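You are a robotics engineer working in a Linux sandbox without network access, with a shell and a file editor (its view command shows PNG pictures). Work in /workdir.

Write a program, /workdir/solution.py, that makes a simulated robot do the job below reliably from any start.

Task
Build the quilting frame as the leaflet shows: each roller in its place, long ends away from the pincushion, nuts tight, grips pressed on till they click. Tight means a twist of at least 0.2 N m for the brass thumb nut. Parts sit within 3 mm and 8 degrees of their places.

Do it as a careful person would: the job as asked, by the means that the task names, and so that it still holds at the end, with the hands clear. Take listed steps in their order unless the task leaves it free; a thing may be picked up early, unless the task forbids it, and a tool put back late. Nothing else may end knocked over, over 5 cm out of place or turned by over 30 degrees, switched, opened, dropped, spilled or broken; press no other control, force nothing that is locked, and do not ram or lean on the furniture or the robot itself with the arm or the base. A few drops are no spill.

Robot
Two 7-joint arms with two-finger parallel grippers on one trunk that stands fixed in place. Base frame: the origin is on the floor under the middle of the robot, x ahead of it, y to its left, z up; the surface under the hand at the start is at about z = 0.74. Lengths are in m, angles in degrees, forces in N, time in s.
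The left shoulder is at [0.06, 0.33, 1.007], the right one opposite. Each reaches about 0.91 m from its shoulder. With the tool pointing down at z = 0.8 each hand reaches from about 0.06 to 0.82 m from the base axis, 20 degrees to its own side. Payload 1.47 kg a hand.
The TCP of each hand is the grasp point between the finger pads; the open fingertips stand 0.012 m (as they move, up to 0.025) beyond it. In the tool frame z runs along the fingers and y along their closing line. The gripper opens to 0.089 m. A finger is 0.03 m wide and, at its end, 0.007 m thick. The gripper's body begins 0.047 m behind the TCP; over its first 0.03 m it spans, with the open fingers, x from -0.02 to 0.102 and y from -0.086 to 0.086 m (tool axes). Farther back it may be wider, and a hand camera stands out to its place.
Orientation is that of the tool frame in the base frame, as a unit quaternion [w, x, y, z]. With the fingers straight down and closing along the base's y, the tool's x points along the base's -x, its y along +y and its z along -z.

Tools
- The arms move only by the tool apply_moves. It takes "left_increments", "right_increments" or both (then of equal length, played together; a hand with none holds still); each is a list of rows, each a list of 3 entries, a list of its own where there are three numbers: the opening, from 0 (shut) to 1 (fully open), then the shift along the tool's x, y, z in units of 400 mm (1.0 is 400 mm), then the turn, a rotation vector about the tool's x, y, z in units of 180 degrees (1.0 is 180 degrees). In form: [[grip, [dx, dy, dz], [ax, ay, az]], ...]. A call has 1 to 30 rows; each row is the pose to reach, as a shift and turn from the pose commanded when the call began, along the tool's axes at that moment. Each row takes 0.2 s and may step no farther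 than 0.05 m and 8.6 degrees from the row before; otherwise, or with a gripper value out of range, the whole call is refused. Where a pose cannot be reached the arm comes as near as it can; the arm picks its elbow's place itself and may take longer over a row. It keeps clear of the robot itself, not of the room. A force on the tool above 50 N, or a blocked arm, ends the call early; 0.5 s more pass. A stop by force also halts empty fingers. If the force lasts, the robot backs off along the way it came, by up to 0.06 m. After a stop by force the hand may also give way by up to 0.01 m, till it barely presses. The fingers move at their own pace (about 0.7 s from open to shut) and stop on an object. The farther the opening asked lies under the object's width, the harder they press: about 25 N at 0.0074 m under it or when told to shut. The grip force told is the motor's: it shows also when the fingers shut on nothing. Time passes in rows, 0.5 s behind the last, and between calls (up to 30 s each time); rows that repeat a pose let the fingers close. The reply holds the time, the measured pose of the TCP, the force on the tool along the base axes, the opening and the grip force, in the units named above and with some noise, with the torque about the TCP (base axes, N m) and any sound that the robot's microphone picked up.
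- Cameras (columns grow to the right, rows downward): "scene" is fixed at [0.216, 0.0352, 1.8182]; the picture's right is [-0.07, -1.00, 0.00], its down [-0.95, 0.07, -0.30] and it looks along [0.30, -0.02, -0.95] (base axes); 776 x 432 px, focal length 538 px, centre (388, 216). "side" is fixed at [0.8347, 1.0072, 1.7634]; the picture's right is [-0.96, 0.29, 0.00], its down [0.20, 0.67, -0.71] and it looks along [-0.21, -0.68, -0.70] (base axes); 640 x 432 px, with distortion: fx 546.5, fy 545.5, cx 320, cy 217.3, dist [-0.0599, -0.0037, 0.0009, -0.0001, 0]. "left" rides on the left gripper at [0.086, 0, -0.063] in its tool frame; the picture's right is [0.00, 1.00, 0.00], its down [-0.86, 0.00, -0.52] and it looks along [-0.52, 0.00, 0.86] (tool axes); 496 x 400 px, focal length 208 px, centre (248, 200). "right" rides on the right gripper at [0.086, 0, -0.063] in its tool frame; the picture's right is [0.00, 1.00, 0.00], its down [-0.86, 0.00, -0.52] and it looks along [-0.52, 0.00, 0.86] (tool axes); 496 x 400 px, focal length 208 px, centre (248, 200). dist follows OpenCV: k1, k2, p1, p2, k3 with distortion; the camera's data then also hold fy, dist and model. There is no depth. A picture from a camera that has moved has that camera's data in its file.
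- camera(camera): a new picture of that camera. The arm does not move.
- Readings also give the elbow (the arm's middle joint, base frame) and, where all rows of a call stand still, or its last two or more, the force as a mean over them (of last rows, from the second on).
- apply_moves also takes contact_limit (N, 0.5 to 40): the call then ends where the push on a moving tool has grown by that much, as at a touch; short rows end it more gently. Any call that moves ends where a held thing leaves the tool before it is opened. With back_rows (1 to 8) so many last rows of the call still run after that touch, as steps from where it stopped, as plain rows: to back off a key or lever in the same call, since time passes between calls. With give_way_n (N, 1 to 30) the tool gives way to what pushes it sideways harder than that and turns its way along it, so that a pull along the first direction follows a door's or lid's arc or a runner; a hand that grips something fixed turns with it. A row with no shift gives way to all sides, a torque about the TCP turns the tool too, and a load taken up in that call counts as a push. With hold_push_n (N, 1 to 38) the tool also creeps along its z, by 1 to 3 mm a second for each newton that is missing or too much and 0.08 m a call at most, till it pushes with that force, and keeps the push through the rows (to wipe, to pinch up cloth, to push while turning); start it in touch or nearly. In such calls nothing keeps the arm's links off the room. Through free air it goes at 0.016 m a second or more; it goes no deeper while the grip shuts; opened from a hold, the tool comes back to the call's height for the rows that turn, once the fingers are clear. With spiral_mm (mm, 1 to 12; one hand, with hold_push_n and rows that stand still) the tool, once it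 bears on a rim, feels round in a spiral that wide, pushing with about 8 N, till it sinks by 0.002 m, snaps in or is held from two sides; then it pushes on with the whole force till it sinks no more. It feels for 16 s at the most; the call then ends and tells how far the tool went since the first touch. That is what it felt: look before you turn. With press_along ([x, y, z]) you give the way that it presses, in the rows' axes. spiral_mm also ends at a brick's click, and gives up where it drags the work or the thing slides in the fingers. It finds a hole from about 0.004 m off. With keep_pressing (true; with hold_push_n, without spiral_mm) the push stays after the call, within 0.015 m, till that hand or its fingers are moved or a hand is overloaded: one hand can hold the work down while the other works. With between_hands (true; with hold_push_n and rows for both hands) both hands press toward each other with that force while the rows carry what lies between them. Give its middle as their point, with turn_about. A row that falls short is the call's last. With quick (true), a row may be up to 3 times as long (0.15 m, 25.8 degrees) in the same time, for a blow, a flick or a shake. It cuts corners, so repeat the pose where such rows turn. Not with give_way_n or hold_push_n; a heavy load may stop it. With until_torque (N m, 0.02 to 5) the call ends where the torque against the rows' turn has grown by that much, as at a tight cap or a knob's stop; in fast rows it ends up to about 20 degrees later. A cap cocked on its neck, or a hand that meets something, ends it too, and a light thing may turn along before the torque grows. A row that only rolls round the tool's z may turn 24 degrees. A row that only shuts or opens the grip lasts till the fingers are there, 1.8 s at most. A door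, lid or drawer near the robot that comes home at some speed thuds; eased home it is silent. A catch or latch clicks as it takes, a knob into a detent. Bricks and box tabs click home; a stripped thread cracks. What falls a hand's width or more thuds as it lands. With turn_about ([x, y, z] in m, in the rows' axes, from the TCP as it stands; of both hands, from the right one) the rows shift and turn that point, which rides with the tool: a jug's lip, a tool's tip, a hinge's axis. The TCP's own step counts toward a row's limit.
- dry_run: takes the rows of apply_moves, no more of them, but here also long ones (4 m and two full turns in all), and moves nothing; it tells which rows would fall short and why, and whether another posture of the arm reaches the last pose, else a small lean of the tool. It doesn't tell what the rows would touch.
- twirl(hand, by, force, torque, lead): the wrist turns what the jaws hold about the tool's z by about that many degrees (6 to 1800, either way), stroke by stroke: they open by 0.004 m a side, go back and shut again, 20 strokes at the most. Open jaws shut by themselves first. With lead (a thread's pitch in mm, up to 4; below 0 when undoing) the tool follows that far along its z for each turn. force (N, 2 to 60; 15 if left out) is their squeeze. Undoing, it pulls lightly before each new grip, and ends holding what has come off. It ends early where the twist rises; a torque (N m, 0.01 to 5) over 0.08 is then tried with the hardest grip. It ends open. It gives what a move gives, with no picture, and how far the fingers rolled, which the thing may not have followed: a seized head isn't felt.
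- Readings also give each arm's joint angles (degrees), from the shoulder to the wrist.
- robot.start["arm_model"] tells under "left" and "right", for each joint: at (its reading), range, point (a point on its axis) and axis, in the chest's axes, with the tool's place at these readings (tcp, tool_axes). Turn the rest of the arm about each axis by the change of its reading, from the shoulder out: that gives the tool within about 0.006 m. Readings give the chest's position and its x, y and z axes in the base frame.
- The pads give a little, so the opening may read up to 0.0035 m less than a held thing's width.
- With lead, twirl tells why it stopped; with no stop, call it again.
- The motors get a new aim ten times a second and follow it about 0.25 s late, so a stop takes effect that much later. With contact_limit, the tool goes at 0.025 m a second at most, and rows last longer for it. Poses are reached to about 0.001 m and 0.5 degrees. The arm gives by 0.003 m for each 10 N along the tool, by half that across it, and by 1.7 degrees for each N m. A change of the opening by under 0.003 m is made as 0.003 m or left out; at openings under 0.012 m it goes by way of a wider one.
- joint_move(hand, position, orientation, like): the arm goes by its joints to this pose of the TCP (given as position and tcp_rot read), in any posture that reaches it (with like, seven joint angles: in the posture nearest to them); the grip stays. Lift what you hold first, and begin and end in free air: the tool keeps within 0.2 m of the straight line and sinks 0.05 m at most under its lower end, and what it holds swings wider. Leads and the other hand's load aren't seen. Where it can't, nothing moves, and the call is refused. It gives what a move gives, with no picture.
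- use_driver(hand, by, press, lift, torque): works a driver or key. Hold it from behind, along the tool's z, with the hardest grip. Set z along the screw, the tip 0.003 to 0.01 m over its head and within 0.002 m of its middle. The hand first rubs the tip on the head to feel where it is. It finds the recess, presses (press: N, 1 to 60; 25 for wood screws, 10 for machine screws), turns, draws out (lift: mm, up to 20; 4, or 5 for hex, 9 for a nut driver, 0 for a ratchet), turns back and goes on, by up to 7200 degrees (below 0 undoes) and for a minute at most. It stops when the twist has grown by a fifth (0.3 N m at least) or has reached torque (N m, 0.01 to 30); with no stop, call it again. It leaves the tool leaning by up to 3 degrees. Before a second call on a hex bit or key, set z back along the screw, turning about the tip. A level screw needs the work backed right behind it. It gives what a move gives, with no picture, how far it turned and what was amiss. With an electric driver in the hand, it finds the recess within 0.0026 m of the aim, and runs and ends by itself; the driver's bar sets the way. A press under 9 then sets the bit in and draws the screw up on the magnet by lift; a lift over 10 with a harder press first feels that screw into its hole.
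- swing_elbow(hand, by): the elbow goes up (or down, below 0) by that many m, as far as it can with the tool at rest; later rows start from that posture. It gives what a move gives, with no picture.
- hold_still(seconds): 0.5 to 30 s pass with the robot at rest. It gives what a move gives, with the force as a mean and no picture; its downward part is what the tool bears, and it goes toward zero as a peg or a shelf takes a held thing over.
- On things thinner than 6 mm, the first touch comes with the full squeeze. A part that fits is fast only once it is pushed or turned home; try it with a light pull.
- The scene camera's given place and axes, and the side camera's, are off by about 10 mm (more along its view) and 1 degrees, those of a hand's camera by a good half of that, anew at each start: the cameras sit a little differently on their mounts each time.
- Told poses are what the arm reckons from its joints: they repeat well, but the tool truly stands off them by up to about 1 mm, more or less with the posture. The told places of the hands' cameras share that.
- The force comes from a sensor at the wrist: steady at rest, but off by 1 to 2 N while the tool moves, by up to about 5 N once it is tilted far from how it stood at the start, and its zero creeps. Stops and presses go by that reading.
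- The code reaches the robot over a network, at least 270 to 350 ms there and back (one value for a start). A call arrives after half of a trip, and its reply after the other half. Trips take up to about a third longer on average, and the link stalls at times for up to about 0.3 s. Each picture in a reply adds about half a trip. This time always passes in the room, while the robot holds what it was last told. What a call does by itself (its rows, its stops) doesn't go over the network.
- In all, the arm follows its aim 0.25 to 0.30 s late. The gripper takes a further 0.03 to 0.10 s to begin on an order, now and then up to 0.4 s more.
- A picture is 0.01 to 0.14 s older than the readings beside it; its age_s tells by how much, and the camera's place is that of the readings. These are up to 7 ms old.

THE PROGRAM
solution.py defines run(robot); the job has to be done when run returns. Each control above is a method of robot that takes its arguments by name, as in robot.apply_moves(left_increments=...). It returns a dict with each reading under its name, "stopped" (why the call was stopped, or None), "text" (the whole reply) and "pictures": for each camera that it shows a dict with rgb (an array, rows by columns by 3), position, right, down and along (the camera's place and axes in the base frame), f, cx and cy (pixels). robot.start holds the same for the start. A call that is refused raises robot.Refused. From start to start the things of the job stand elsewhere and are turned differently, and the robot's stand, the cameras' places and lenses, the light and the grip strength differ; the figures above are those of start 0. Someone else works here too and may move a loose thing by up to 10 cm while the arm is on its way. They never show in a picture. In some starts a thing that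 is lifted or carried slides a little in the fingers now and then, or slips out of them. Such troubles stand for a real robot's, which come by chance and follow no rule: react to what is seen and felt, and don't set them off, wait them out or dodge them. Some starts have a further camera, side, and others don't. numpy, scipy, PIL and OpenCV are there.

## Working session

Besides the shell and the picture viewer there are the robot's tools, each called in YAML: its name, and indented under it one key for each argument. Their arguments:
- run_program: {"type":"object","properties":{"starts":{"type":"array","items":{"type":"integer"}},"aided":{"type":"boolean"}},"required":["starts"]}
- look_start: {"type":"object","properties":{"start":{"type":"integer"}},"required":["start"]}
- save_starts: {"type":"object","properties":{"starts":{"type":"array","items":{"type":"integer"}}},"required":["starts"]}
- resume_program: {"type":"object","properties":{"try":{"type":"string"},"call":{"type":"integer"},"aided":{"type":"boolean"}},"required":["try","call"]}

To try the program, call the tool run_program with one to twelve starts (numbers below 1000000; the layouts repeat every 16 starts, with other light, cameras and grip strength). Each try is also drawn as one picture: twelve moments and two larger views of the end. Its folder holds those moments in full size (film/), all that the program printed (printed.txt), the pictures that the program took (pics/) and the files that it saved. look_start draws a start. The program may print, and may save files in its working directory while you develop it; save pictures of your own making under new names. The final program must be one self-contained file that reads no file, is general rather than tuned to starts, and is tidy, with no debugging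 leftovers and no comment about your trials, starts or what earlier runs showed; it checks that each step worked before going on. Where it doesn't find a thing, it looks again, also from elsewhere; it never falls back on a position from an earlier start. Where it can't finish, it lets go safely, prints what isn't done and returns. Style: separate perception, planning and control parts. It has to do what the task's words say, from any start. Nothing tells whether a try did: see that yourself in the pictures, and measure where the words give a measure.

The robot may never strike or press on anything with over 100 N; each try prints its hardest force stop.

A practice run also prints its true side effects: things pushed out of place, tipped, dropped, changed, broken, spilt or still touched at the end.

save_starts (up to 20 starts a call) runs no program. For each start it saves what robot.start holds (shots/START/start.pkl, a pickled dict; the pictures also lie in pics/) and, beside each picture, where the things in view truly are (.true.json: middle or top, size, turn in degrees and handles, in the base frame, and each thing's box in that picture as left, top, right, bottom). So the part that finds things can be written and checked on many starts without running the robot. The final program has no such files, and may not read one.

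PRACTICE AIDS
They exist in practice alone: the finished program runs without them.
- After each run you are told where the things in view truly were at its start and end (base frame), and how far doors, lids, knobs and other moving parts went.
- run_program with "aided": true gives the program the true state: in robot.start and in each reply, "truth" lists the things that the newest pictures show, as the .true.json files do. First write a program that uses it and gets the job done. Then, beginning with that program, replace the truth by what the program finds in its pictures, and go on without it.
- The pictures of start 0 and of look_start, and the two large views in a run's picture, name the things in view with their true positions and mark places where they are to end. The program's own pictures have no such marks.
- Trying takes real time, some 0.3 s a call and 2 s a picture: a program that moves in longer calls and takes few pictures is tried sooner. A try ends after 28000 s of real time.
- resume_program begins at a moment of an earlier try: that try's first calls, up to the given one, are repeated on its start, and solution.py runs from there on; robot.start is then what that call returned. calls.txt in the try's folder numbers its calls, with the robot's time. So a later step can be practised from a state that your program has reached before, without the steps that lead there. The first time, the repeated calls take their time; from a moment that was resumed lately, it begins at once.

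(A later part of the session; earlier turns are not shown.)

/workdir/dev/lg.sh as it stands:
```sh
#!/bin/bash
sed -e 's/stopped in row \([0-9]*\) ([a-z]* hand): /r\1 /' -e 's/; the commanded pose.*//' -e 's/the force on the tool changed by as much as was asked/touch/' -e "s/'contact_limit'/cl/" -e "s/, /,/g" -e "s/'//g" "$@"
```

```bash
cd /workdir; cat dev/trace.py; cat dev/proxy.py | head -90; cat dev/pl.py
```

```text
import traceback as _tb
_ROBOT = []
def _d(v): return f"h{heading(np.cross(v.tool[:3,1],-Z)):.0f} t{tilt_of(v.tool):.0f} c{v.cost:.1f} up{v.raised*1000:.1f}"
def _mm(p): return (np.asarray(p) * 1000).round(1).tolist()
def _truth(name, near):
    c = [t for t in (_ROBOT[0].truth or []) if name in t['name']]
    if not c: return ''
    t = min(c, key=lambda t: norm(np.array(t['centre']) - near))
    return f" TRUTH-mine {_mm(np.array(t['centre']) - near)} tilt {t.get('tilt')} yaw {t.get('yaw')}"
def _wrap(cls, name, after=None, before=None):
    f = getattr(cls, name) if cls else globals()[name]
    def g(*a, **k):
        if before: log(before(*a, **k))
        t0 = _tm.process_time()
        r = f(*a, **k)
        if after: log(after(r, *a, **k), f'cpu{_tm.process_time() - t0:.1f}' if _tm.process_time() - t0 > 1.5 else '')
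        return r
    setattr(cls, name, g) if cls else globals().__setitem__(name, g)
def _part(p): return f"{p.kind.name}{_roll(p.kind) or ''} {_mm(p.middle())} tilt{angle_between(p.pose[:3,2],Z):.0f} s{p.score:.2f}"
_JOB = []
def _roll(k): return round(norm(turn_vector(k.fallen[1][:3, :3]))) if k.fallen else 0
def _save():
    b = _JOB[0]; n = _ROBOT[0].n; arms = b.crew.arms
    _pk.dump(dict(mat=b.scene.mat, base=b.scene.base, rack=b.scene.rack, mounts={a.side: a.mount for a in arms}, homes={a.side: a.home for a in arms},
                  filled=[(i, j) for i, seats in enumerate(b.steps) for j, s in enumerate(seats) if s in b.scene.filled], tight=[b.steps[4].index(s) for s in b.tight],
                  loose=[(KINDS.index(p.kind.upright), p.pose, p.score, _roll(p.kind)) for p in b.scene.loose], arm_model=_ROBOT[0].start['arm_model']), open(f's{n:04d}.pkl', 'wb'))
    return f'STATE {n}'
_wrap(Job, 'build', before=lambda b: _JOB.append(b) or 'BUILD')
_wrap(Scout, 'survey', lambda r, b: f"SURVEY base {_mm(b.scene.base[:3,3])} {heading(b.scene.base[:3,0]):.1f} missing { {k.name: b.scene.missing(k) for k in KINDS if b.scene.missing(k)} }")
_wrap(None, 'plan_next', lambda r, *a: 'CHOOSE None' if r is None else f"CHOOSE {_part(r.part)} {'seat' + str(_mm(r.goal.seat.pose[:2,3])) if r.goal.seat else 'RELAY'} {r.arm.side} {_d(r.pick)} > {_d(r.place)}", lambda *a: _save())
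_wrap(Porter, 'take', lambda r, b, tr: f" TOOK {_part(tr.part)} place {_d(r)}")
_wrap(Fitter, 'aim', lambda r, b, arm, seat: f" AIM {_mm(r[:3,3])} base {_mm(b.scene.base[:2,3])} {heading(b.scene.base[:3,0]):.2f} seat-base {_mm(carry(r @ arm.held.pose, arm.held.kind.middle) - carry(b.scene.base @ seat.pose, arm.held.kind.middle))}")
_wrap(None, 'held_pose', lambda r, view, held: f" HELD shift {_mm(carry(r, held.kind.middle) - carry(held.pose, held.kind.middle))} turn {turn_vector(r[:3,:3] @ held.pose[:3,:3].T).round(1)}")
_wrap(Fitter, 'feel_in', lambda r, arm, tool, *a: f" FELT offset(tool) {_mm(tool[:3,:3].T @ (r[:3,3] - tool[:3,3]))} n={_ROBOT[0].n}")
Fitter.feel_in = staticmethod(Fitter.feel_in)
_wrap(Scene, 'height_over_seat', lambda r, sc, view, seat: f" HEIGHT {seat.kind.name} {None if r is None else round(r * 1000, 1)}" + _truth(seat.kind.name.split()[-1], carry(sc.base @ seat.pose, seat.kind.shape.middle())))
_wrap(None, 'locate_nut', lambda r, views, guess, hs: f" NUT {_mm(r)} {'(not seen)' if r is guess else ''}" + _truth('nut', r + 0.0075 * Z))
_wrap(None, 'plan_strokes', lambda r, *a: f"STROKES {r and (r.arm.side, r.tilt, int(r.first), int(r.last))}", lambda *a: _save())
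_wrap(NutRunner, 'run', lambda r, b: f" TIGHT" + _truth('nut', b.nut + 0.0075 * Z))
_wrap(Examination, 'best', lambda r, e, yaw, known=None: f"  EXAM {e.kind.name} at {_mm(e.point)} -> {r and _part(r)}" + (_truth(e.kind.name.split()[-1], r.middle()) if r else ''))
_wrap(Porter, 'hand_over', before=lambda b, arm, g: f"HANDOVER {arm.side} {_mm(g.tool[:3,3])} c{g.cost:.1f}")
_wrap(Porter, 'put_away', before=lambda b, arm: f"PUT AWAY {arm.side} {arm.held.kind.name}")
_wrap(Crew, 'look_at', before=lambda b, point, *a, **k: f" LOOK {_mm(point)}")
_print = print
def print(*a, **k):
    log('PRINT', *a) if 'file' not in k else None
    _print(*a, **k)
_run = run
def run(robot):
    _ROBOT.append(Proxy(robot))
    try:
        if 'arm_model' not in robot.start: return _resume(_ROBOT[0])
        _run(_ROBOT[0])
    except Exception:
        log(_tb.format_exc()); _print(_tb.format_exc()[-600:])
    log('END cpu', _tm.process_time())
def _resume(robot):
    cfg = open('/workdir/dev/resume.txt').read().split()
    S = _pk.load(open(cfg[0], 'rb')); robot.n = int(cfg[0][-8:-4])
    robot.start = dict(robot.start, arm_model=S['arm_model'])
    if 'left_position' not in robot.start: robot.start = dict(robot.hold_still(seconds=0.5), arm_model=S['arm_model'])
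    def survey(scout):
        b = _JOB[0]; sc = b.scene; sc.mat, sc.base, sc.rack = S['mat'], S['base'], S['rack']
        sc.filled = [b.steps[i][j] for i, j in S['filled']]; sc.loose = [Part(fallen_over(KINDS[k], r), p, s) for k, p, s, r in S['loose']]
        b.tight = [b.steps[4][j] for j in S['tight']]
        for a in b.crew.arms: a.mount, a.home, a.asked_opening = S['mounts'][a.side], S['homes'][a.side], a.opening
    Scout.survey = survey
    exec(' '.join(cfg[1:]), globals())
    _run(robot)
    log('END cpu', _tm.process_time())


# ---------------------------------------------------------------- dev only
import pickle as _pk, time as _tm, os as _os
np.set_printoptions(precision=4, suppress=True, linewidth=170)
_LOG = []
def log(*a):
    if not _LOG: _LOG.append(open('log.txt', 'w'))
    print(*a, file=_LOG[0], flush=True)
class Proxy:
    def __init__(s, r):
        s.r = r; s.start = r.start; s.Refused = r.Refused; s.n = 0; s.t = 0; s.truth = r.start.get('truth'); s.verbose = True; s.openings = {k: r.start.get(k + '_opening') for k in ('left', 'right')}
    def __getattr__(s, name):
        f = getattr(s.r, name)
        def call(**k):
            s.n += 1
            try: d = f(**k)
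            except s.Refused as e:
                log(f'  #{s.n} {name} REFUSED {e}', np.round(k.get('like', [])).tolist(), np.round(k.get('position', []), 3).tolist()); raise
            if name == 'camera':
                P = d['pictures'][k['camera']]
                _pk.dump(dict({a: (np.asarray(b) if a == 'rgb' else b) for a, b in dict(P).items()}, truth=d.get('truth'), opening=s.openings.get(k['camera'])), open(f'p{s.n:04d}_{k["camera"]}.pkl', 'wb'))
                s.truth = d.get('truth')
                if s.verbose: log(f'  #{s.n} camera {k["camera"]}', *[l for l in d['text'].split('\n') if 'sound' in l or 'click' in l or 'thud' in l])
            elif name != 'dry_run':
                sides = [k['hand']] if 'hand' in k else [x for x in ('left', 'right') if x + '_increments' in k] or ['left', 'right']
                s.t = d['t']
                for x in ('left', 'right'): s.openings[x] = d[x + '_opening']
                extra = ' | '.join(l for l in d['text'].split('\n') if not l.startswith(('truth', ' ', '{', '[', 't:', 'left_', 'right_', 'chest', 'stopped', 'left joints allow', 'right joints allow')))[:400]
                opts = {a: (round(b, 3) if isinstance(b, float) else b) for a, b in k.items() if 'increments' not in a and a not in ('hand', 'position', 'orientation', 'like', 'press_along', 'turn_about')}
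                for x in sides:
                    log(f'  #{s.n} t={d["t"]:.1f} {name[:5]} {x[0]} {len(k.get(x + "_increments", [])) or ""} {opts or ""} p={(np.array(d[x + "_position"]) * 1000).round(1).tolist()} o={d[x + "_opening"] * 1000:.1f} g={d[x + "_grasp_force"]} F={d[x + "_ft_force"]} T={d[x + "_torque"]}', 'STOP ' + str(d['stopped']) if d['stopped'] else '', extra, np.round(d[x + '_joint angles']).astype(int).tolist() if name == 'joint_move' else '')
            return d
        return call
exec(open('/workdir/dev/plan.py').read().rsplit("if __name__",1)[0])
def restore(path,s):
    S=load(path); r=FakeRobot(s%16); r.start=dict(r.start,arm_model=S['arm_model']); b=Job(r); b.arms=b.crew.arms
    sc=b.scene; sc.mat,sc.base,sc.rack=S['mat'],S['base'],S['rack']
    sc.filled=[b.steps[i][j] for i,j in S['filled']]; sc.loose=[Part(fallen_over(KINDS[k],(r+[0])[0]),p,x) for k,p,x,*r in S['loose']]
    for a in b.arms: a.mount,a.home=S['mounts'][a.side],S['homes'][a.side]; a.joints=a.home
    return b
def pic(run,n,b):
    f=glob.glob(f'{run}/p{n:04d}_*.pkl')[0]; side=f[:-4].split('_')[-1]; P=load(f)
    return View(P,[a for a in b.arms if a.side==side][0].mount,P['opening'],side)
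```

```bash
cd /workdir; grep -n 'PRINT' runs/020_start45/log.txt | cut -c1-150 | head -30; n=$(grep -n 'fell short' runs/020_start45/log.txt | head -1 | cut -d: -f1); sed -n "$((n-22)),$((n+25))p" runs/020_start45/log.txt | dev/lg.sh | cut -c1-260
```

```text
389:PRINT Setback: the right arm fell short.
391:PRINT Setback: the right arm fell short.
393:PRINT Setback: the right arm fell short.
395:PRINT Setback: the right arm fell short.
397:PRINT Setback: the right arm fell short.
399:PRINT Setback: the right arm fell short.
401:PRINT Setback: the right arm fell short.
404:PRINT Setback: there is no free spot for a nut.
406:PRINT Setback: there is no free spot for a nut.
408:PRINT Setback: there is no free spot for a nut.
410:PRINT Setback: there is no free spot for a nut.
412:PRINT Setback: there is no free spot for a nut.
414:PRINT Setback: there is no free spot for a nut.
416:PRINT Setback: there is no free spot for a nut.
418:PRINT Setback: there is no free spot for a nut.
420:PRINT Setback: there is no free spot for a nut.
422:PRINT Setback: there is no free spot for a nut.
424:PRINT Setback: there is no free spot for a nut.
426:PRINT Setback: there is no free spot for a nut.
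428:PRINT Setback: there is no free spot for a nut.
430:PRINT Setback: there is no free spot for a nut.
434:PRINT Not done: a nut is not on, a nut is not on, a nut is not on, a nut is not on, a grip is not on, a grip is not on, a grip is not on, a pincus
  #250 t=490.9 apply r 2  p=[673.0,-65.6,902.8] o=20.1 g=27.9 F=[0.4,-0.6,-0.9] T=[0.07,0.05,0.01]   
  #251 t=492.0 apply r 1 {cl: 3} p=[673.0,-65.9,899.4] o=20.1 g=28.2 F=[0.0,-0.6,-0.6] T=[0.08,-0.02,0.02]   
  #252 t=494.9 apply r 10 {cl: 2.5} p=[673.2,-66.0,887.0] o=20.1 g=28.3 F=[0.3,-0.4,-0.8] T=[0.06,0.04,0.01]   
 FELT offset(tool) [0.0,0.0,0.0] n=252 
  #253 t=496.6 apply r 4 {cl: 4} p=[673.3,-65.7,870.9] o=20.1 g=27.6 F=[0.5,-0.5,0.5] T=[0.09,0.03,0.01]   
  #254 t=498.0 apply r 2  p=[673.4,-66.2,870.6] o=25.8 g=0.0 F=[-0.1,-0.8,0.3] T=[0.09,-0.04,0.01]   
  #255 t=500.1 apply r 6  p=[673.1,-66.1,900.4] o=25.8 g=0.0 F=[-0.1,-0.4,-0.6] T=[0.06,-0.02,0.01]   
  #256 camera right
 HEIGHT bar 4.7 TRUTH-mine [1.4,-2.0,0.0] tilt 180 yaw -88.0 
STATE 256
CHOOSE nut [424.7,256.5,751.0] tilt49 s0.78 seat[-80.0,78.2] right h176 t0 c2.8 up0.7 > h62 t49 c3.1 up6.5 
  #257 t=502.4 apply r 2  p=[672.8,-66.5,918.6] o=25.8 g=0.1 F=[-0.1,-0.3,-0.7] T=[0.04,-0.02,0.02]   
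  #258 t=504.3 apply r 2  p=[672.9,-66.5,918.6] o=88.9 g=0.0 F=[0.1,-0.3,-0.7] T=[0.03,0.0,0.01]   
  #259 t=508.1 joint r   p=[422.9,257.0,925.6] o=88.9 g=0.2 F=[0.6,-0.3,-0.1] T=[0.04,0.06,0.01]   [54,52,11,46,-9,82,-115]
  #260 camera right
  #261 t=510.9 apply r 7  p=[423.6,256.5,815.6] o=88.9 g=0.0 F=[0.2,-0.6,-0.3] T=[0.08,0.01,0.02]   
  #262 camera right
  EXAM nut at [424.7,256.5,751.0] -> nut [425.7,254.8,747.6] tilt40 s0.83 TRUTH-mine [0.3,0.2,3.4] tilt 45 yaw 58.0 
  #263 t=513.6 apply r 3  p=[424.7,255.4,815.6] o=41.0 g=0.0 F=[0.0,-0.4,-0.5] T=[0.05,-0.02,0.01]   
  #264 t=516.5 apply r 10 {cl: 4} p=[424.5,255.6,769.9] o=41.0 g=0.1 F=[0.8,0.1,0.8] T=[-0.01,-0.01,0.04]   
  #265 t=518.3 apply r 2  p=[424.6,255.4,771.2] o=25.5 g=28.4 F=[1.0,-0.9,2.1] T=[0.06,0.01,0.02]   
  #266 t=520.2 apply r 11  p=[484.8,255.7,799.2] o=25.5 g=28.3 F=[-0.1,-0.8,-0.2] T=[0.1,-0.04,0.02]  right hand out of reach,approached as far as the arm can: row 5 (row 5: the arm is stretched; short by 0.006 m and 0.0 degrees) 
PRINT Setback: the right arm fell short.
  #267 t=521.4 apply r 6  p=[484.1,253.5,818.5] o=25.5 g=28.1 F=[-0.2,-0.4,-0.6] T=[0.06,-0.05,0.01]  right hand out of reach,approached as far as the arm can: row 2 (row 2: the arm is stretched; short by 0.012 m and 0.0 degrees) 
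PRINT Setback: the right arm fell short.
  #268 t=522.9 apply r 6  p=[483.7,252.6,848.2] o=25.5 g=28.0 F=[0.1,-0.5,-0.6] T=[0.07,0.0,0.02]  right hand out of reach,approached as far as the arm can: row 3 (row 3: the arm is stretched; short by 0.021 m and 0.0 degrees) 
PRINT Setback: the right arm fell short.
  #269 t=524.2 apply r 4  p=[482.0,250.7,867.1] o=25.5 g=27.7 F=[-0.1,-0.3,-0.4] T=[0.02,-0.03,0.01]  right hand out of reach,approached as far as the arm can: row 2 (row 2: the arm is stretched; short by 0.012 m and 0.0 degrees) 
PRINT Setback: the right arm fell short.
  #270 t=525.5 apply r 4  p=[481.3,248.9,883.0] o=25.5 g=28.2 F=[-0.3,-0.4,-0.3] T=[0.04,-0.05,0.01]  right hand out of reach,approached as far as the arm can: row 2 (row 2: the arm is stretched; short by 0.01 m and 0.0 degrees) 
PRINT Setback: the right arm fell short.
  #271 t=526.9 apply r 3  p=[480.3,247.5,900.3] o=25.5 g=27.6 F=[0.3,-0.1,-0.7] T=[0.01,0.02,0.0]  right hand out of reach,approached as far as the arm can: row 2 (row 2: the arm is stretched; short by 0.01 m and 0.0 degrees) 
PRINT Setback: the right arm fell short.
  #272 t=528.1 apply r 2  p=[479.2,245.3,907.9] o=25.5 g=28.0 F=[0.1,-0.5,-0.6] T=[0.07,0.01,0.02]  right hand out of reach,approached as far as the arm can: row 2 (row 2: the arm is stretched; short by 0.021 m and 0.0 degrees) 
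PRINT Setback: the right arm fell short.
  #273 t=530.2 apply r 2  p=[477.6,244.1,927.8] o=25.5 g=27.9 F=[-0.1,-0.6,-0.9] T=[0.08,-0.05,0.01]   
PUT AWAY right nut
PRINT Setback: there is no free spot for a nut.
PUT AWAY right nut
PRINT Setback: there is no free spot for a nut.
PUT AWAY right nut
PRINT Setback: there is no free spot for a nut.
PUT AWAY right nut
PRINT Setback: there is no free spot for a nut.
PUT AWAY right nut
PRINT Setback: there is no free spot for a nut.
PUT AWAY right nut
PRINT Setback: there is no free spot for a nut.
```

```bash
cd /workdir; for s in 900002 900039 900057 900092; do echo == $s; grep -E 'DRILL|PRINT|HANDOVER' runs/020_start$s/log.txt | dev/lg.sh | sed -e 's/STATE \([0-9]*\)/S\1/' -e 's/PRINT Setback: /! /' -e 's/DRILL //' | cut -c1-150; done
```

```text
== 900002
DROP pincushion [414.0,-47.3,929.0] 25
S33 FOUND pincushion [396.9,-48.2,769.8] tilt0 s0.94  TRUTH-mine [0.1,-0.8,-4.8] tilt 0 yaw -90.0
PLAN pincushion [396.9,-48.2,769.8] tilt0 s0.94 seat left h-30 t-0 c0.6 up0.0 > h0 t0 c0.4 up0.0
OK pincushion 39
! a leg is not where it was.
DROP leg [411.6,253.8,925.0] -17
S74 FOUND leg [412.9,252.3,765.9] tilt0 s0.91  TRUTH-mine [0.1,0.7,0.1] tilt 0 yaw -119.0
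PLAN leg [412.9,252.3,765.9] tilt0 s0.91 seat left h120 t10 c1.3 up0.0 > h45 t10 c2.2 up12.3
OK leg 37
DROP cheek [546.2,-147.0,922.2] 34
! the left arm fell short.
S105 FOUND cheek90 [547.8,-114.8,756.0] tilt0 s0.76  TRUTH-mine [-0.8,-0.2,0.0] tilt 90 yaw 35.0
PLAN cheek90 [547.8,-114.8,756.0] tilt0 s0.76 seat right h0 t0 c1.5 up1.5 > h-0 t-0 c1.7 up0.0
HANDOVER right [450.0,-1.5,1025.6] c1.7
S130 FOUND cheek [525.9,-101.8,765.0] tilt1 s0.00  TRUTH-mine [21.1,-98.2,-2.0] tilt 0 yaw -90.0
PLAN cheek [525.9,-101.8,765.0] tilt1 s0.00 seat left h-180 t10 c5.5 up4.5 > h-0 t11 c0.3 up0.0
! the cheek slipped out of the left hand.
S145 FOUND cheek [527.0,-108.2,762.8] tilt0 s0.88  TRUTH-mine [0.0,0.2,0.2] tilt 0 yaw -87.0
PLAN cheek [527.0,-108.2,762.8] tilt0 s0.88 seat left h-177 t10 c2.9 up3.2 > h-0 t10 c0.4 up0.0
! the cheek slipped out of the left hand.
S159 FOUND cheek90 [527.0,-135.7,755.8] tilt0 s0.80  TRUTH-mine [-1.0,-0.3,0.2] tilt 90 yaw 153.0
PLAN cheek90 [527.0,-135.7,755.8] tilt0 s0.80 seat left h5 t-0 c1.2 up0.0 > h0 t0 c1.7 up0.0
HANDOVER left [450.0,0.3,1024.3] c1.7
S185 FOUND cheek [525.9,-101.8,765.0] tilt1 s0.00  TRUTH-mine [21.1,-98.2,-2.0] tilt 0 yaw -90.0
PLAN cheek [525.9,-101.8,765.0] tilt1 s0.00 seat left h0 t0 c5.3 up1.9 > h0 t-1 c0.2 up0.0
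! the cheek slipped out of the left hand.
S204 FOUND cheek [526.5,-100.7,762.7] tilt0 s0.82  TRUTH-mine [1.5,0.7,0.3] tilt 0 yaw -90.0
PLAN cheek [526.5,-100.7,762.7] tilt0 s0.82 seat left h180 t10 c6.4 up6.8 > h-0 t10 c0.3 up0.0
OK cheek 225
DROP nut [392.5,286.3,914.2] -20
S235 FOUND nut [403.5,288.8,753.4] tilt0 s0.83  TRUTH-mine [0.5,0.2,-0.4] tilt 0 yaw -61.0
PLAN nut [403.5,288.8,753.4] tilt0 s0.83 seat left h75 t-14 c5.7 up0.8 > h-90 t-14 c0.8 up0.0
OK nut 30
DROP blue roller [509.6,438.9,918.3] 0
S264 FOUND blue roller [510.6,438.6,766.6] tilt0 s0.74  TRUTH-mine [7.4,0.4,0.4] tilt 90 yaw 90.0
PLAN blue roller [510.6,438.6,766.6] tilt0 s0.74 seat left h0 t0 c0.7 up0.0 > h-90 t-0 c0.3 up0.0
! there is no free spot for a blue roller.
! there is no free spot for a blue roller.
! there is no free spot for a blue roller.
! there is no free spot for a blue roller.
! there is no free spot for a blue roller.
! there is no free spot for a blue roller.
FAILED blue roller 19
! a cheek is not where it was.
! the spot for a blue roller is not free.
! the spot for a blue roller is not free.
NO DROP cheek
PRINT The job cannot go on: the spot for a blue roller is not free.
! the spot for a blue roller is not free.
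! the spot for a blue roller is not free.
! the spot for a blue roller is not free.
PRINT Not done: a leg is not on,a leg is not on,a leg is not on,a leg is not on,a cheek is not on,a cheek is not on,a blue roller is not on,a white ro
== 900039
DROP cheek [600.7,-96.4,922.6] -28
S32 FOUND cheek90 [600.8,-117.7,755.3] tilt0 s0.82  TRUTH-mine [-3.8,-0.3,0.7] tilt 90 yaw 170.0
! drill: no plan.
S36 FOUND cheek90 [596.8,-117.8,755.8] tilt0 s0.75  TRUTH-mine [0.2,-0.2,0.2] tilt 90 yaw 170.0
! drill: no plan.
FAILED cheek 11
DROP nut [448.0,332.6,912.8] 9
S50 FOUND nut [432.0,321.2,758.4] tilt90 s0.68  TRUTH-mine [-4.0,0.8,0.6] tilt 90 yaw -54.0
PLAN nut [432.0,321.2,758.4] tilt90 s0.68 seat left h-143 t-14 c2.1 up0.0 > h-90 t76 c6.0 up0.0
OK nut 34
DROP blue roller [563.5,489.9,919.0] 17
S80 FOUND blue roller [563.9,489.7,766.4] tilt0 s0.73  TRUTH-mine [3.1,-2.7,0.6] tilt 90 yaw 90.0
PLAN blue roller [563.9,489.7,766.4] tilt0 s0.73 seat left h0 t0 c1.0 up0.0 > h-90 t-0 c0.4 up0.0
OK blue roller 33
! the right arm was r5 the arm was blocked (forearm on something outside)
DROP bar [445.6,-176.9,911.4] 37
S131 FOUND bar90 [454.7,-172.9,755.7] tilt0 s0.89  TRUTH-mine [0.3,-0.1,0.3] tilt 90 yaw 1.0
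PLAN bar90 [454.7,-172.9,755.7] tilt0 s0.89 seat right h-91 t0 c1.1 up0.0 > h-0 t0 c1.9 up0.0
HANDOVER right [449.9,-8.4,1016.9] c1.9
S156 FOUND bar [418.8,-133.4,752.9] tilt1 s0.00  TRUTH-mine [0.2,-1.6,150.1] tilt 1 yaw 179.0
PLAN bar [418.8,-133.4,752.9] tilt1 s0.00 seat left h-90 t20 c1.3 up0.0 > h-0 t21 c0.4 up0.0
OK bar 86
DROP grip [446.3,-8.6,915.5] 15
! drill: not found.
! drill: not found.
FAILED grip 115
DROP pincushion [582.8,-202.3,929.0] -26
S258 FOUND pincushion [593.6,-215.2,770.1] tilt0 s0.93  TRUTH-mine [-2.6,2.2,-5.1] tilt 0 yaw -114.0
PLAN pincushion [593.6,-215.2,770.1] tilt0 s0.93 seat left h-75 t20 c1.5 up0.0 > h21 t20 c0.9 up0.0
OK pincushion 34
DROP leg [447.6,242.3,925.5] -21
S288 FOUND leg [496.0,271.8,773.9] tilt83 s0.64  TRUTH-mine [-6.0,0.2,-16.9] tilt 90 yaw -107.0
PLAN leg [496.0,271.8,773.9] tilt83 s0.64 seat left h167 t-24 c4.9 up2.9 > h-84 t73 c6.7 up0.0
! a leg is not where it was.
S296 FOUND leg [494.0,274.7,775.3] tilt86 s0.63  TRUTH-mine [-4.0,-2.7,-18.3] tilt 90 yaw -107.0
PLAN leg [494.0,274.7,775.3] tilt86 s0.63 seat left h-11 t-24 c8.6 up1.4 > h-84 t62 c4.5 up0.0
! a leg is not where it was.
S304 FOUND leg [498.4,269.4,772.1] tilt103 s0.60  TRUTH-mine [-8.4,2.6,-15.1] tilt 90 yaw -107.0
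PLAN leg [498.4,269.4,772.1] tilt103 s0.60 seat left h-21 t0 c10.0 up0.6 > h-84 t77 c7.9 up0.0
! the hand did not close on a leg.
S317 FOUND leg [494.3,267.3,771.4] tilt105 s0.63  TRUTH-mine [-4.3,4.7,-14.4] tilt 90 yaw -108.0
PLAN leg [494.3,267.3,771.4] tilt105 s0.63 seat left h-19 t-0 c9.3 up1.0 > h-84 t75 c7.1 up0.0
! the hand did not close on a leg.
S330 FOUND leg [495.3,262.3,770.1] tilt101 s0.64  TRUTH-mine [-8.3,-0.3,-14.1] tilt 90 yaw -108.0
PLAN leg [495.3,262.3,770.1] tilt101 s0.64 RELAY left h-14 t-0 c3.2 up6.3 > h-90 t-12 c1.0 up0.0
! a leg lies otherwise than it seemed.
S336 FOUND leg [494.6,261.0,761.9] tilt84 s0.64  TRUTH-mine [-7.6,1.0,-5.9] tilt 90 yaw -108.0
! drill: no plan.
FAILED leg 89
! no cheek can be taken.
NO DROP cheek
DROP nut [446.9,287.1,917.6] -27
S354 FOUND nut [463.9,289.5,753.4] tilt180 s0.84  TRUTH-mine [-3.9,-1.5,-0.4] tilt 180 yaw 133.0
PLAN leg [495.7,263.0,776.3] tilt95 s0.60 RELAY right h-17 t70 c10.5 up0.4 > h165 t-15 c1.2 up0.0
! the right arm has no clear way.
S356 FOUND nut [463.9,289.5,753.4] tilt180 s0.84  TRUTH-mine [-3.9,-1.5,-0.4] tilt 180 yaw 133.0
PLAN leg [495.7,263.0,776.3] tilt95 s0.60 RELAY left h163 t-24 c10.7 up0.0 > h15 t62 c6.4 up0.0
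! a leg is not where it was.
S361 FOUND nut [463.9,289.5,753.4] tilt180 s0.84  TRUTH-mine [-3.9,-1.5,-0.4] tilt 180 yaw 133.0
! drill: no plan.
FAILED nut 21
DROP white roller [563.7,369.6,918.9] -9
S373 FOUND white roller [561.7,402.1,766.6] tilt0 s0.88  TRUTH-mine [5.3,-4.1,0.4] tilt 90 yaw -90.0
! drill: no plan.
S376 FOUND white roller [564.8,399.5,766.9] tilt0 s0.83  TRUTH-mine [2.2,-1.5,0.1] tilt 90 yaw -90.0
! drill: no plan.
FAILED white roller 12
PRINT Not done: a leg is not on,a leg is not on,a leg is not on,a leg is not on,a cheek is not on,a cheek is not on,a blue roller is not on,a white ro
== 900057
DROP nut [493.8,296.9,913.3] -1
S33 FOUND nut [503.8,279.1,758.5] tilt90 s0.69  TRUTH-mine [-0.8,-1.1,0.5] tilt 90 yaw 28.0
! drill: no plan.
S41 FOUND nut [504.0,278.7,758.5] tilt90 s0.70  TRUTH-mine [-1.0,-0.7,0.5] tilt 90 yaw 28.0
PLAN nut [504.0,278.7,758.5] tilt90 s0.70 RELAY left h118 t-24 c13.4 up5.4 > h-90 t-24 c1.4 up0.0
! a nut lies otherwise than it seemed.
S47 FOUND nut [503.1,279.8,759.4] tilt90 s0.70  TRUTH-mine [-0.1,-1.8,-0.4] tilt 90 yaw 28.0
! drill: no plan.
FAILED nut 33
DROP blue roller [610.0,440.1,918.4] -22
S59 FOUND blue roller [612.6,410.9,766.8] tilt0 s0.86  TRUTH-mine [6.4,-0.9,0.2] tilt 90 yaw -90.0
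! drill: no plan.
S62 FOUND blue roller [611.9,411.5,766.8] tilt0 s0.82  TRUTH-mine [7.1,-1.5,0.2] tilt 90 yaw -90.0
! drill: no plan.
FAILED blue roller 8
DROP bar [647.0,-252.2,911.0] 28
S76 FOUND bar90 [648.0,-242.8,755.8] tilt0 s0.87  TRUTH-mine [0.0,-0.2,0.2] tilt 90 yaw 66.0
PLAN bar90 [648.0,-242.8,755.8] tilt0 s0.87 seat right h-180 t10 c2.9 up0.0 > h-0 t10 c1.7 up0.0
HANDOVER right [510.3,-8.9,1037.4] c1.7
! there is no free spot for a bar.
! there is no free spot for a bar.
! there is no free spot for a bar.
! there is no free spot for a bar.
! there is no free spot for a bar.
! there is no free spot for a bar.
FAILED bar 41
DROP grip [493.5,-1.9,916.2] 1
S112 FOUND grip [438.0,97.3,756.2] tilt0 s0.82 
PLAN grip [438.0,97.3,756.2] tilt0 s0.82 seat right h45 t-19 c1.3 up0.0 > h90 t71 c5.1 up0.0
OK grip 49
DROP pincushion [504.9,-11.8,929.1] 10
! drill: not found.
! drill: not found.
FAILED pincushion 129
DROP leg [493.7,202.6,916.3] 11
S222 FOUND leg [496.5,164.5,756.8] tilt90 s0.83  TRUTH-mine [-1.5,-0.5,-0.8] tilt 90 yaw -88.0
PLAN leg [512.4,143.5,766.2] tilt0 s0.80 RELAY left h-30 t0 c0.6 up0.2 > h-90 t0 c0.5 up0.0
S237 FOUND leg [496.5,164.5,756.8] tilt90 s0.83  TRUTH-mine [-1.5,0.5,-0.8] tilt 90 yaw -85.0
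PLAN leg [496.5,164.5,756.8] tilt90 s0.83 RELAY right h-178 t-14 c3.3 up0.4 > h-90 t-14 c3.1 up1.2
S256 FOUND leg [506.8,198.3,756.3] tilt90 s0.00  TRUTH-mine [1.2,-0.3,149.7] tilt 91 yaw 0.0
PLAN leg [506.8,198.3,756.3] tilt90 s0.00 seat left h-90 t-24 c3.8 up1.1 > h-60 t66 c6.3 up0.0
! the hand met something over a leg.
S266 FOUND leg [507.7,198.3,755.9] tilt90 s0.00  TRUTH-mine [0.3,-1.3,0.1] tilt 90 yaw 0.0
PLAN leg [507.7,198.3,755.9] tilt90 s0.00 seat left h-90 t-24 c9.9 up1.4 > h-60 t66 c6.2 up0.0
! the hand met something over a leg.
S274 FOUND leg [507.5,198.1,755.9] tilt90 s0.00  TRUTH-mine [0.5,-1.1,0.1] tilt 90 yaw 0.0
PLAN leg [507.5,198.1,755.9] tilt90 s0.00 seat left h90 t-14 c11.6 up1.4 > h-60 t76 c8.8 up0.0
OK leg 143
DROP cheek [647.5,-145.7,922.2] 28
! the left arm fell short.
S304 FOUND cheek90 [647.2,-120.5,755.4] tilt0 s0.88  TRUTH-mine [-0.2,-0.5,0.6] tilt 90 yaw -39.0
PLAN cheek90 [647.2,-120.5,755.4] tilt0 s0.88 seat right h2 t-0 c0.9 up0.0 > h-0 t0 c1.7 up0.0
HANDOVER right [450.0,-0.3,1024.3] c1.7
! there is no free spot for a cheek.
! there is no free spot for a cheek.
! there is no free spot for a cheek.
! there is no free spot for a cheek.
! there is no free spot for a cheek.
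! there is no free spot for a cheek.
FAILED cheek 40
DROP nut [493.5,114.4,912.9] 18
S336 FOUND nut [484.1,165.3,758.4] tilt90 s0.64  TRUTH-mine [-1.1,-1.3,0.6] tilt 90 yaw -41.0
PLAN nut [484.1,165.3,758.4] tilt90 s0.64 RELAY right h48 t20 c9.6 up3.9 > h-90 t20 c1.5 up0.0
! a nut lies otherwise than it seemed.
S343 FOUND nut [482.3,163.7,758.4] tilt90 s0.64  TRUTH-mine [0.7,0.3,0.6] tilt 90 yaw -41.0
PLAN bar90 [498.3,106.5,755.6] tilt0 s0.87 RELAY right h126 t-0 c1.1 up0.0 > h-0 t1 c0.9 up0.0
S357 FOUND nut [482.3,163.7,758.4] tilt90 s0.64  TRUTH-mine [0.7,0.3,0.6] tilt 90 yaw -41.0
PLAN nut [482.3,163.7,758.4] tilt90 s0.64 seat left h51 t-24 c3.3 up0.0 > h-0 t66 c3.5 up0.0
OK nut 87
DROP white roller [610.3,319.9,918.3] 13
S389 FOUND white roller [610.4,319.9,766.7] tilt0 s0.87  TRUTH-mine [6.6,-0.9,0.3] tilt 90 yaw 90.0
PLAN white roller [610.4,319.9,766.7] tilt0 s0.87 seat left h0 t-0 c0.5 up0.0 > h-90 t-0 c0.5 up0.0
! there is no free spot for a white roller.
! there is no free spot for a white roller.
! there is no free spot for a white roller.
! there is no free spot for a white roller.
! there is no free spot for a white roller.
! there is no free spot for a white roller.
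FAILED white roller 21
! a cheek is not where it was.
! there is no free spot for a white roller.
! there is no free spot for a white roller.
NO DROP cheek
PRINT The job cannot go on: there is no free spot for a white roller.
! there is no free spot for a white roller.
! there is no free spot for a white roller.
! there is no free spot for a white roller.
PRINT Not done: a leg is not on,a leg is not on,a leg is not on,a leg is not on,a cheek is not on,a cheek is not on,a blue roller is not on,a white ro
== 900092
DROP bar [505.7,-57.3,911.1] -31
S33 FOUND bar [506.6,-41.5,751.6] tilt0 s0.83  TRUTH-mine [0.4,-1.5,0.4] tilt 0 yaw 86.0
PLAN pincushion [413.7,3.7,769.7] tilt0 s0.83 RELAY right h-45 t10 c1.4 up0.0 > h60 t10 c0.7 up0.0
S48 FOUND bar [506.6,-41.5,751.6] tilt0 s0.83  TRUTH-mine [0.4,-1.5,0.4] tilt 0 yaw 86.0
PLAN bar [506.6,-41.5,751.6] tilt0 s0.83 RELAY right h-4 t40 c14.1 up4.3 > h90 t40 c3.3 up0.0
S68 FOUND bar [425.5,-70.5,752.3] tilt1 s0.00  TRUTH-mine [0.5,-0.5,148.7] tilt 1 yaw 180.0
PLAN bar [425.5,-70.5,752.3] tilt1 s0.00 seat left h-90 t-0 c0.6 up0.0 > h-0 t0 c0.1 up0.0
OK bar 108
DROP grip [392.7,38.4,915.7] -26
S112 FOUND grip [403.8,41.2,756.3] tilt0 s0.88 
PLAN grip [403.8,41.2,756.3] tilt0 s0.88 seat right h75 t-19 c2.9 up3.5 > h90 t71 c5.5 up0.0
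OK grip 53
DROP pincushion [387.8,129.5,929.0] 24
S143 FOUND pincushion [408.9,118.9,769.9] tilt0 s0.90  TRUTH-mine [-0.9,1.1,-4.9] tilt 0 yaw 15.0
PLAN pincushion [408.9,118.9,769.9] tilt0 s0.90 seat left h-105 t0 c1.3 up0.0 > h-0 t-0 c0.4 up0.0
OK pincushion 32
DROP leg [418.4,282.5,925.0] -5
S173 FOUND leg [424.5,312.3,756.9] tilt90 s0.92  TRUTH-mine [-0.5,1.7,-0.9] tilt 90 yaw 171.0
PLAN leg [424.5,312.3,756.9] tilt90 s0.92 seat left h81 t-19 c2.5 up1.1 > h-60 t71 c7.8 up0.0
OK leg 38
DROP cheek [609.2,-129.8,922.5] 37
S205 FOUND cheek90 [613.4,-141.8,755.0] tilt1 s0.84  TRUTH-mine [0.6,-1.2,1.0] tilt 90 yaw -172.0
PLAN cheek90 [613.4,-141.8,755.0] tilt1 s0.84 seat left h11 t20 c2.1 up0.1 > h-0 t21 c2.3 up0.0
HANDOVER left [510.2,1.5,1045.5] c2.3
S232 FOUND cheek [545.3,-131.0,764.2] tilt1 s0.00  TRUTH-mine [-15.3,-85.0,-1.2] tilt 0 yaw 79.0
PLAN cheek [545.3,-131.0,764.2] tilt1 s0.00 seat left h-0 t0 c0.8 up0.0 > h0 t-1 c0.2 up0.0
OK cheek 102
DROP nut [394.1,371.8,913.5] 15
S265 FOUND nut [426.4,404.8,753.6] tilt0 s0.73  TRUTH-mine [-0.4,0.2,4.4] tilt 55 yaw 162.0
! drill: no plan.
S268 FOUND nut [430.7,410.6,756.9] tilt44 s0.66  TRUTH-mine [-4.7,-5.6,1.1] tilt 55 yaw 162.0
! drill: no plan.
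FAILED nut 10
DROP blue roller [511.5,488.3,918.1] 27
S280 FOUND blue roller [510.7,487.7,767.0] tilt0 s0.82  TRUTH-mine [5.3,-0.7,0.0] tilt 90 yaw 90.0
PLAN blue roller [510.7,487.7,767.0] tilt0 s0.82 seat left h-0 t0 c1.2 up0.0 > h-95 t-0 c0.3 up0.0
! there is no free spot for a blue roller.
! there is no free spot for a blue roller.
! there is no free spot for a blue roller.
! there is no free spot for a blue roller.
! there is no free spot for a blue roller.
! there is no free spot for a blue roller.
FAILED blue roller 21
! a cheek is not where it was.
! there is no free spot for a blue roller.
! there is no free spot for a blue roller.
NO DROP cheek
PRINT The job cannot go on: there is no free spot for a blue roller.
! there is no free spot for a blue roller.
! there is no free spot for a blue roller.
! there is no free spot for a blue roller.
PRINT Not done: a leg is not on,a leg is not on,a leg is not on,a leg is not on,a cheek is not on,a cheek is not on,a blue roller is not on,a white ro
```

```bash
cd /workdir; for s in 37 38 40 42 800000 800003; do echo == $s; grep -n -E 'PRINT' runs/020_start$s/log.txt | cut -c1-130; tail -3 runs/020_start$s/log.txt | grep -o 't=[0-9.]*' | tail -1; done; s=40; n=$(grep -n 'does not go on' runs/020_start$s/log.txt | head -1 | cut -d: -f1); sed -n "$((n-62)),$((n+32))p" runs/020_start$s/log.txt | dev/lg.sh | cut -c1-150 | awk 'NR<32 || NR>58'
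```

```text
== 37
1004:PRINT The frame is built.
t=1586.4
== 38
212:PRINT Setback: the hand did not close on a cheek.
431:PRINT Setback: the bar does not go on.
1032:PRINT The frame is built.
t=1617.4
== 40
62:PRINT Setback: the leg cannot be put on as it is held.
206:PRINT Setback: the cheek slipped out of the right hand.
441:PRINT Setback: the bar slipped out of the right hand.
1011:PRINT Setback: the grip does not go on.
1167:PRINT The frame is built.
t=1863.5
== 42
950:PRINT Setback: the grip does not go on.
1034:PRINT The frame is built.
t=1642.3
== 800000
208:PRINT Setback: the cheek slipped out of the right hand.
852:PRINT Setback: the grip slipped out of the right hand.
963:PRINT Setback: the grip slipped out of the right hand.
986:PRINT Setback: the grip slipped out of the right hand.
1001:PRINT Setback: a grip is not where it was.
1093:PRINT The frame is built.
t=1692.8
== 800003
392:PRINT Setback: the nut slipped out of the left hand.
1044:PRINT The frame is built.
t=1739.0
  #722 t=1443.7 apply r 3  p=[317.2,-123.4,818.9] o=48.3 g=0.0 F=[0.0,-0.1,0.8] T=[0.06,-0.03,-0.02]   
  #723 t=1446.4 apply r 9 {cl: 4} p=[317.5,-123.6,774.3] o=48.3 g=0.0 F=[0.2,-0.1,0.7] T=[0.05,0.01,-0.03]   
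  #724 t=1448.1 apply r 2  p=[318.0,-123.4,776.4] o=32.8 g=27.7 F=[0.3,-0.8,5.3] T=[-0.05,-0.07,-0.03]   
  #725 t=1451.2 apply r 11  p=[393.9,-124.3,928.0] o=32.3 g=27.5 F=[-0.2,-0.2,0.1] T=[0.06,-0.03,-0.02]   
 TOOK grip [317.4,-123.1,752.6] tilt0 s0.75 place h90 t66 c5.0 up0.0 
  #726 t=1453.6 joint r   p=[446.6,-133.1,981.1] o=32.3 g=27.8 F=[0.4,0.3,-0.1] T=[-0.02,0.06,-0.01]   [16,12,-7,104,32,94,-70]
  #727 t=1456.0 joint r   p=[558.2,-141.9,913.7] o=32.3 g=27.5 F=[0.6,0.5,-0.1] T=[-0.04,0.06,0.04]   [9,22,-12,116,75,77,-136]
  #728 t=1458.9 apply r 10 {cl: 4} p=[558.6,-170.9,900.1] o=32.3 g=27.7 F=[0.7,0.5,-0.1] T=[-0.04,0.07,0.05]   
  #729 camera right
 HELD shift [-4.3,-0.7,4.7] turn [-0.   1.3  0. ] 
 AIM [558.7,-144.0,839.5] base [558.0,45.6] -90.01 seat-base [0.0,-0.0,0.0] 
  #730 t=1463.2 joint l   p=[558.0,166.2,918.6] o=88.8 g=0.1 F=[-0.8,-0.6,0.7] T=[0.09,-0.14,0.01]   [18,13,0,109,0,58,108]
  #731 t=1465.1 apply l 2  p=[557.8,166.0,919.0] o=0.0 g=23.0 F=[-1.1,-0.4,0.6] T=[0.06,-0.18,0.01]   
  #732 t=1466.4 apply l 2  p=[558.0,165.7,879.6] o=0.0 g=23.3 F=[-0.9,-0.7,0.4] T=[0.11,-0.16,0.01]   
  #733 t=1468.6 apply l 7 {cl: 4} p=[558.0,166.1,849.2] o=0.0 g=22.8 F=[-1.2,-0.4,0.6] T=[0.05,-0.2,0.01]   
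  #734 t=1471.9 apply l 15 {cl: 2} p=[557.9,152.2,849.7] o=0.0 g=21.9 F=[-1.3,0.3,0.6] T=[0.08,-0.21,0.0] STOP r12 touch
  #735 t=1472.9 apply r 1  p=[558.9,-173.5,899.8] o=32.3 g=27.7 F=[0.2,0.8,-0.2] T=[-0.05,0.06,-0.02]   
  #736 t=1476.8 apply r 15 {cl: 4} p=[558.6,-173.0,839.1] o=32.3 g=27.7 F=[0.7,0.5,-0.3] T=[-0.02,0.07,0.05]   
  #737 camera right
 HELD shift [0.2,-0.2,-0.0] turn [-0.  0.  0.] 
 AIM [559.1,-144.4,839.3] base [558.4,45.9] -90.04 seat-base [-0.1,-0.6,-0.1] 
  #738 t=1479.2 apply r 3 {cl: 3} p=[558.8,-161.5,838.9] o=32.3 g=27.6 F=[0.6,0.3,-0.4] T=[0.0,0.06,0.05]   
  #739 t=1481.6 apply r 10 {cl: 2.5} p=[559.3,-156.4,838.9] o=32.3 g=28.1 F=[0.3,-0.1,-0.2] T=[-0.01,0.03,-0.01] STOP r8 touch
  #740 t=1484.1 apply r 10 {cl: 2.5} p=[559.3,-155.3,837.2] o=32.3 g=28.2 F=[0.8,-0.4,-0.5] T=[0.01,0.06,0.05] STOP r9 touch
  #741 t=1486.6 apply r 9 {cl: 2.5} p=[560.1,-155.8,840.2] o=32.3 g=28.1 F=[0.5,0.1,-0.5] T=[0.0,0.08,0.04] STOP r8 touch
  #742 t=1488.9 apply r 10 {cl: 2.5} p=[558.4,-155.4,838.6] o=32.3 g=27.4 F=[0.7,0.1,-0.5] T=[0.01,0.07,0.08] STOP r8 touch
  #743 t=1491.4 apply r 9 {cl: 2.5} p=[560.9,-155.6,838.7] o=32.3 g=27.6 F=[0.4,0.0,-0.4] T=[-0.06,0.06,0.05] STOP r8 touch
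  #744 t=1493.7 apply r 10 {cl: 2.5} p=[558.3,-155.1,836.9] o=32.3 g=27.4 F=[0.4,0.2,-0.1] T=[-0.08,0.06,0.06] STOP r8 touch
  #745 t=1496.2 apply r 9 {cl: 2.5} p=[560.7,-155.5,836.8] o=32.3 g=28.0 F=[0.6,-0.2,-0.6] T=[-0.02,0.06,0.03] STOP r8 touch
  #746 t=1498.3 apply r 10 {cl: 2.5} p=[558.2,-155.5,839.7] o=32.3 g=27.8 F=[0.6,0.0,-0.2] T=[-0.04,0.07,0.07] STOP r7 touch
  #747 t=1500.7 apply r 10 {cl: 2.5} p=[561.2,-155.6,840.1] o=32.3 g=27.8 F=[0.3,-0.2,-0.2] T=[-0.05,0.05,0.04] STOP r8 touch
  #775 t=1569.4 apply r 9 {cl: 2.5} p=[562.6,-155.2,842.8] o=31.9 g=27.9 F=[0.5,-0.1,-0.5] T=[-0.03,0.04,0.01] STOP r8 touch
  #776 t=1570.9 apply r 3  p=[562.2,-169.5,843.2] o=31.9 g=28.1 F=[0.6,0.5,-0.6] T=[0.01,0.06,0.04]   
  #777 t=1572.4 apply l 3  p=[558.3,165.9,849.8] o=0.0 g=22.4 F=[-1.2,-1.0,0.6] T=[0.15,-0.2,0.01]   
  #778 t=1574.1 apply l 4  p=[558.3,166.2,919.0] o=0.0 g=22.6 F=[-1.3,-0.7,0.8] T=[0.1,-0.2,0.01]   
PRINT Setback: the grip does not go on.
  #779 t=1575.8 apply r 4  p=[562.0,-170.0,917.2] o=31.9 g=28.0 F=[0.4,0.5,-0.2] T=[-0.04,0.05,0.01]   
  #780 t=1577.8 apply l 2  p=[558.3,166.0,918.7] o=88.8 g=0.2 F=[-1.4,-0.8,0.7] T=[0.11,-0.23,0.0]   
  #781 t=1581.4 joint l   p=[329.9,420.2,1080.1] o=88.8 g=0.0 F=[-1.1,-0.5,0.8] T=[0.08,-0.16,0.02]   [1,-48,-14,139,-9,79,-8]
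  #782 t=1582.5 joint r   p=[559.5,-144.5,917.2] o=31.9 g=28.1 F=[0.6,0.6,-0.5] T=[-0.01,0.06,0.03]   [3,20,-5,116,72,75,-134]
  #783 t=1585.5 apply r 10 {cl: 4} p=[558.9,-173.8,900.9] o=31.9 g=27.5 F=[0.3,0.6,-0.4] T=[-0.02,0.05,0.0]   
  #784 camera right
 HELD shift [7.7,0.0,-8.9] turn [-0.1  5.5  0. ] 
 AIM [559.2,-139.4,830.5] base [558.2,45.9] -89.99 seat-base [0.0,0.0,0.0] 
  #785 t=1589.8 joint l   p=[558.2,166.2,918.4] o=88.8 g=0.0 F=[-1.5,-0.6,1.4] T=[0.08,-0.24,0.01]   [18,13,0,109,0,58,108]
  #786 t=1591.7 apply l 2  p=[557.9,166.7,918.6] o=0.0 g=22.8 F=[-1.3,-0.6,1.3] T=[0.08,-0.21,0.0]   
  #787 t=1593.0 apply l 2  p=[557.9,166.6,879.3] o=0.0 g=22.6 F=[-1.4,-0.8,1.1] T=[0.12,-0.23,0.01]   
  #788 t=1595.2 apply l 7 {cl: 4} p=[558.0,166.5,849.3] o=0.0 g=22.4 F=[-1.4,-0.8,0.9] T=[0.13,-0.23,0.01]   
  #789 t=1598.6 apply l 15 {cl: 2} p=[558.4,152.4,848.9] o=0.0 g=22.9 F=[-1.1,-0.1,0.8] T=[0.13,-0.18,0.0] STOP r12 touch
  #790 t=1599.8 apply r 1  p=[559.7,-169.1,901.1] o=31.9 g=28.2 F=[0.3,0.4,-0.3] T=[-0.02,0.06,0.0]   
  #791 t=1604.1 apply r 17 {cl: 4} p=[559.0,-168.5,830.0] o=31.9 g=28.4 F=[0.6,0.6,-0.4] T=[-0.02,0.07,0.02]   
  #792 camera right
 HELD shift [-0.1,0.0,-0.0] turn [-0.1  0.   0. ] 
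 AIM [559.7,-140.0,830.4] base [558.6,46.0] -90.03 seat-base [0.2,-0.7,-0.1] 
  #793 t=1606.4 apply r 3 {cl: 3} p=[559.4,-156.8,830.9] o=31.9 g=27.8 F=[0.1,0.2,-0.4] T=[0.01,0.04,-0.03]   
  #794 t=1608.5 apply r 10 {cl: 2.5} p=[560.1,-154.3,830.7] o=31.9 g=27.8 F=[0.6,-0.3,-0.4] T=[0.0,0.08,0.05] STOP r6 touch
  #795 t=1610.9 apply r 12 {cl: 2.5} p=[560.0,-154.2,829.1] o=31.9 g=27.8 F=[0.7,-0.6,-0.5] T=[0.0,0.07,0.02] STOP r8 touch
  #796 t=1613.5 apply r 12 {cl: 2.5} p=[560.2,-154.2,832.4] o=31.9 g=28.1 F=[0.4,-0.2,-0.4] T=[0.02,0.05,0.0] STOP r8 touch
  #797 t=1615.9 apply r 12 {cl: 2.5} p=[559.1,-154.0,830.1] o=31.9 g=27.9 F=[0.3,-0.2,-0.3] T=[-0.02,0.07,0.05] STOP r8 touch
  #798 t=1618.3 apply r 11 {cl: 2.5} p=[561.6,-154.1,831.0] o=31.9 g=27.7 F=[-0.2,-0.2,-0.2] T=[-0.03,0.02,-0.02] STOP r8 touch
  #799 t=1620.8 apply r 12 {cl: 2.5} p=[558.9,-154.0,829.7] o=31.9 g=27.4 F=[0.0,-0.4,-0.3] T=[0.0,0.04,-0.02] STOP r8 touch
  #800 t=1623.2 apply r 11 {cl: 2.5} p=[561.8,-154.2,829.5] o=31.9 g=27.8 F=[0.2,-0.1,-0.5] T=[0.02,0.06,0.02] STOP r8 touch
  #801 t=1625.6 apply r 12 {cl: 2.5} p=[558.7,-154.0,831.8] o=31.9 g=27.8 F=[0.4,-0.2,-0.2] T=[-0.04,0.05,0.0] STOP r8 touch
  #802 t=1627.7 apply r 11 {cl: 2.5} p=[561.6,-153.9,831.7] o=31.9 g=28.3 F=[0.3,-0.2,0.0] T=[-0.07,0.06,0.04] STOP r7 touch
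  #803 t=1630.2 apply r 11 {cl: 2.5} p=[560.0,-154.0,827.1] o=31.9 g=28.0 F=[0.6,-0.5,-0.5] T=[0.01,0.05,0.02] STOP r8 touch
  #804 t=1632.7 apply r 11 {cl: 2.5} p=[560.3,-153.4,833.8] o=31.9 g=27.8 F=[0.2,0.3,-0.5] T=[0.02,0.03,-0.02] STOP r8 touch
  #805 t=1635.0 apply r 11 {cl: 2.5} p=[558.6,-154.0,827.5] o=31.9 g=28.0 F=[0.4,-0.5,-0.2] T=[0.02,0.07,0.02] STOP r8 touch
  #806 t=1637.4 apply r 11 {cl: 2.5} p=[561.6,-154.0,827.7] o=31.9 g=28.4 F=[0.4,-0.4,-0.3] T=[0.01,0.06,0.06] STOP r8 touch
```

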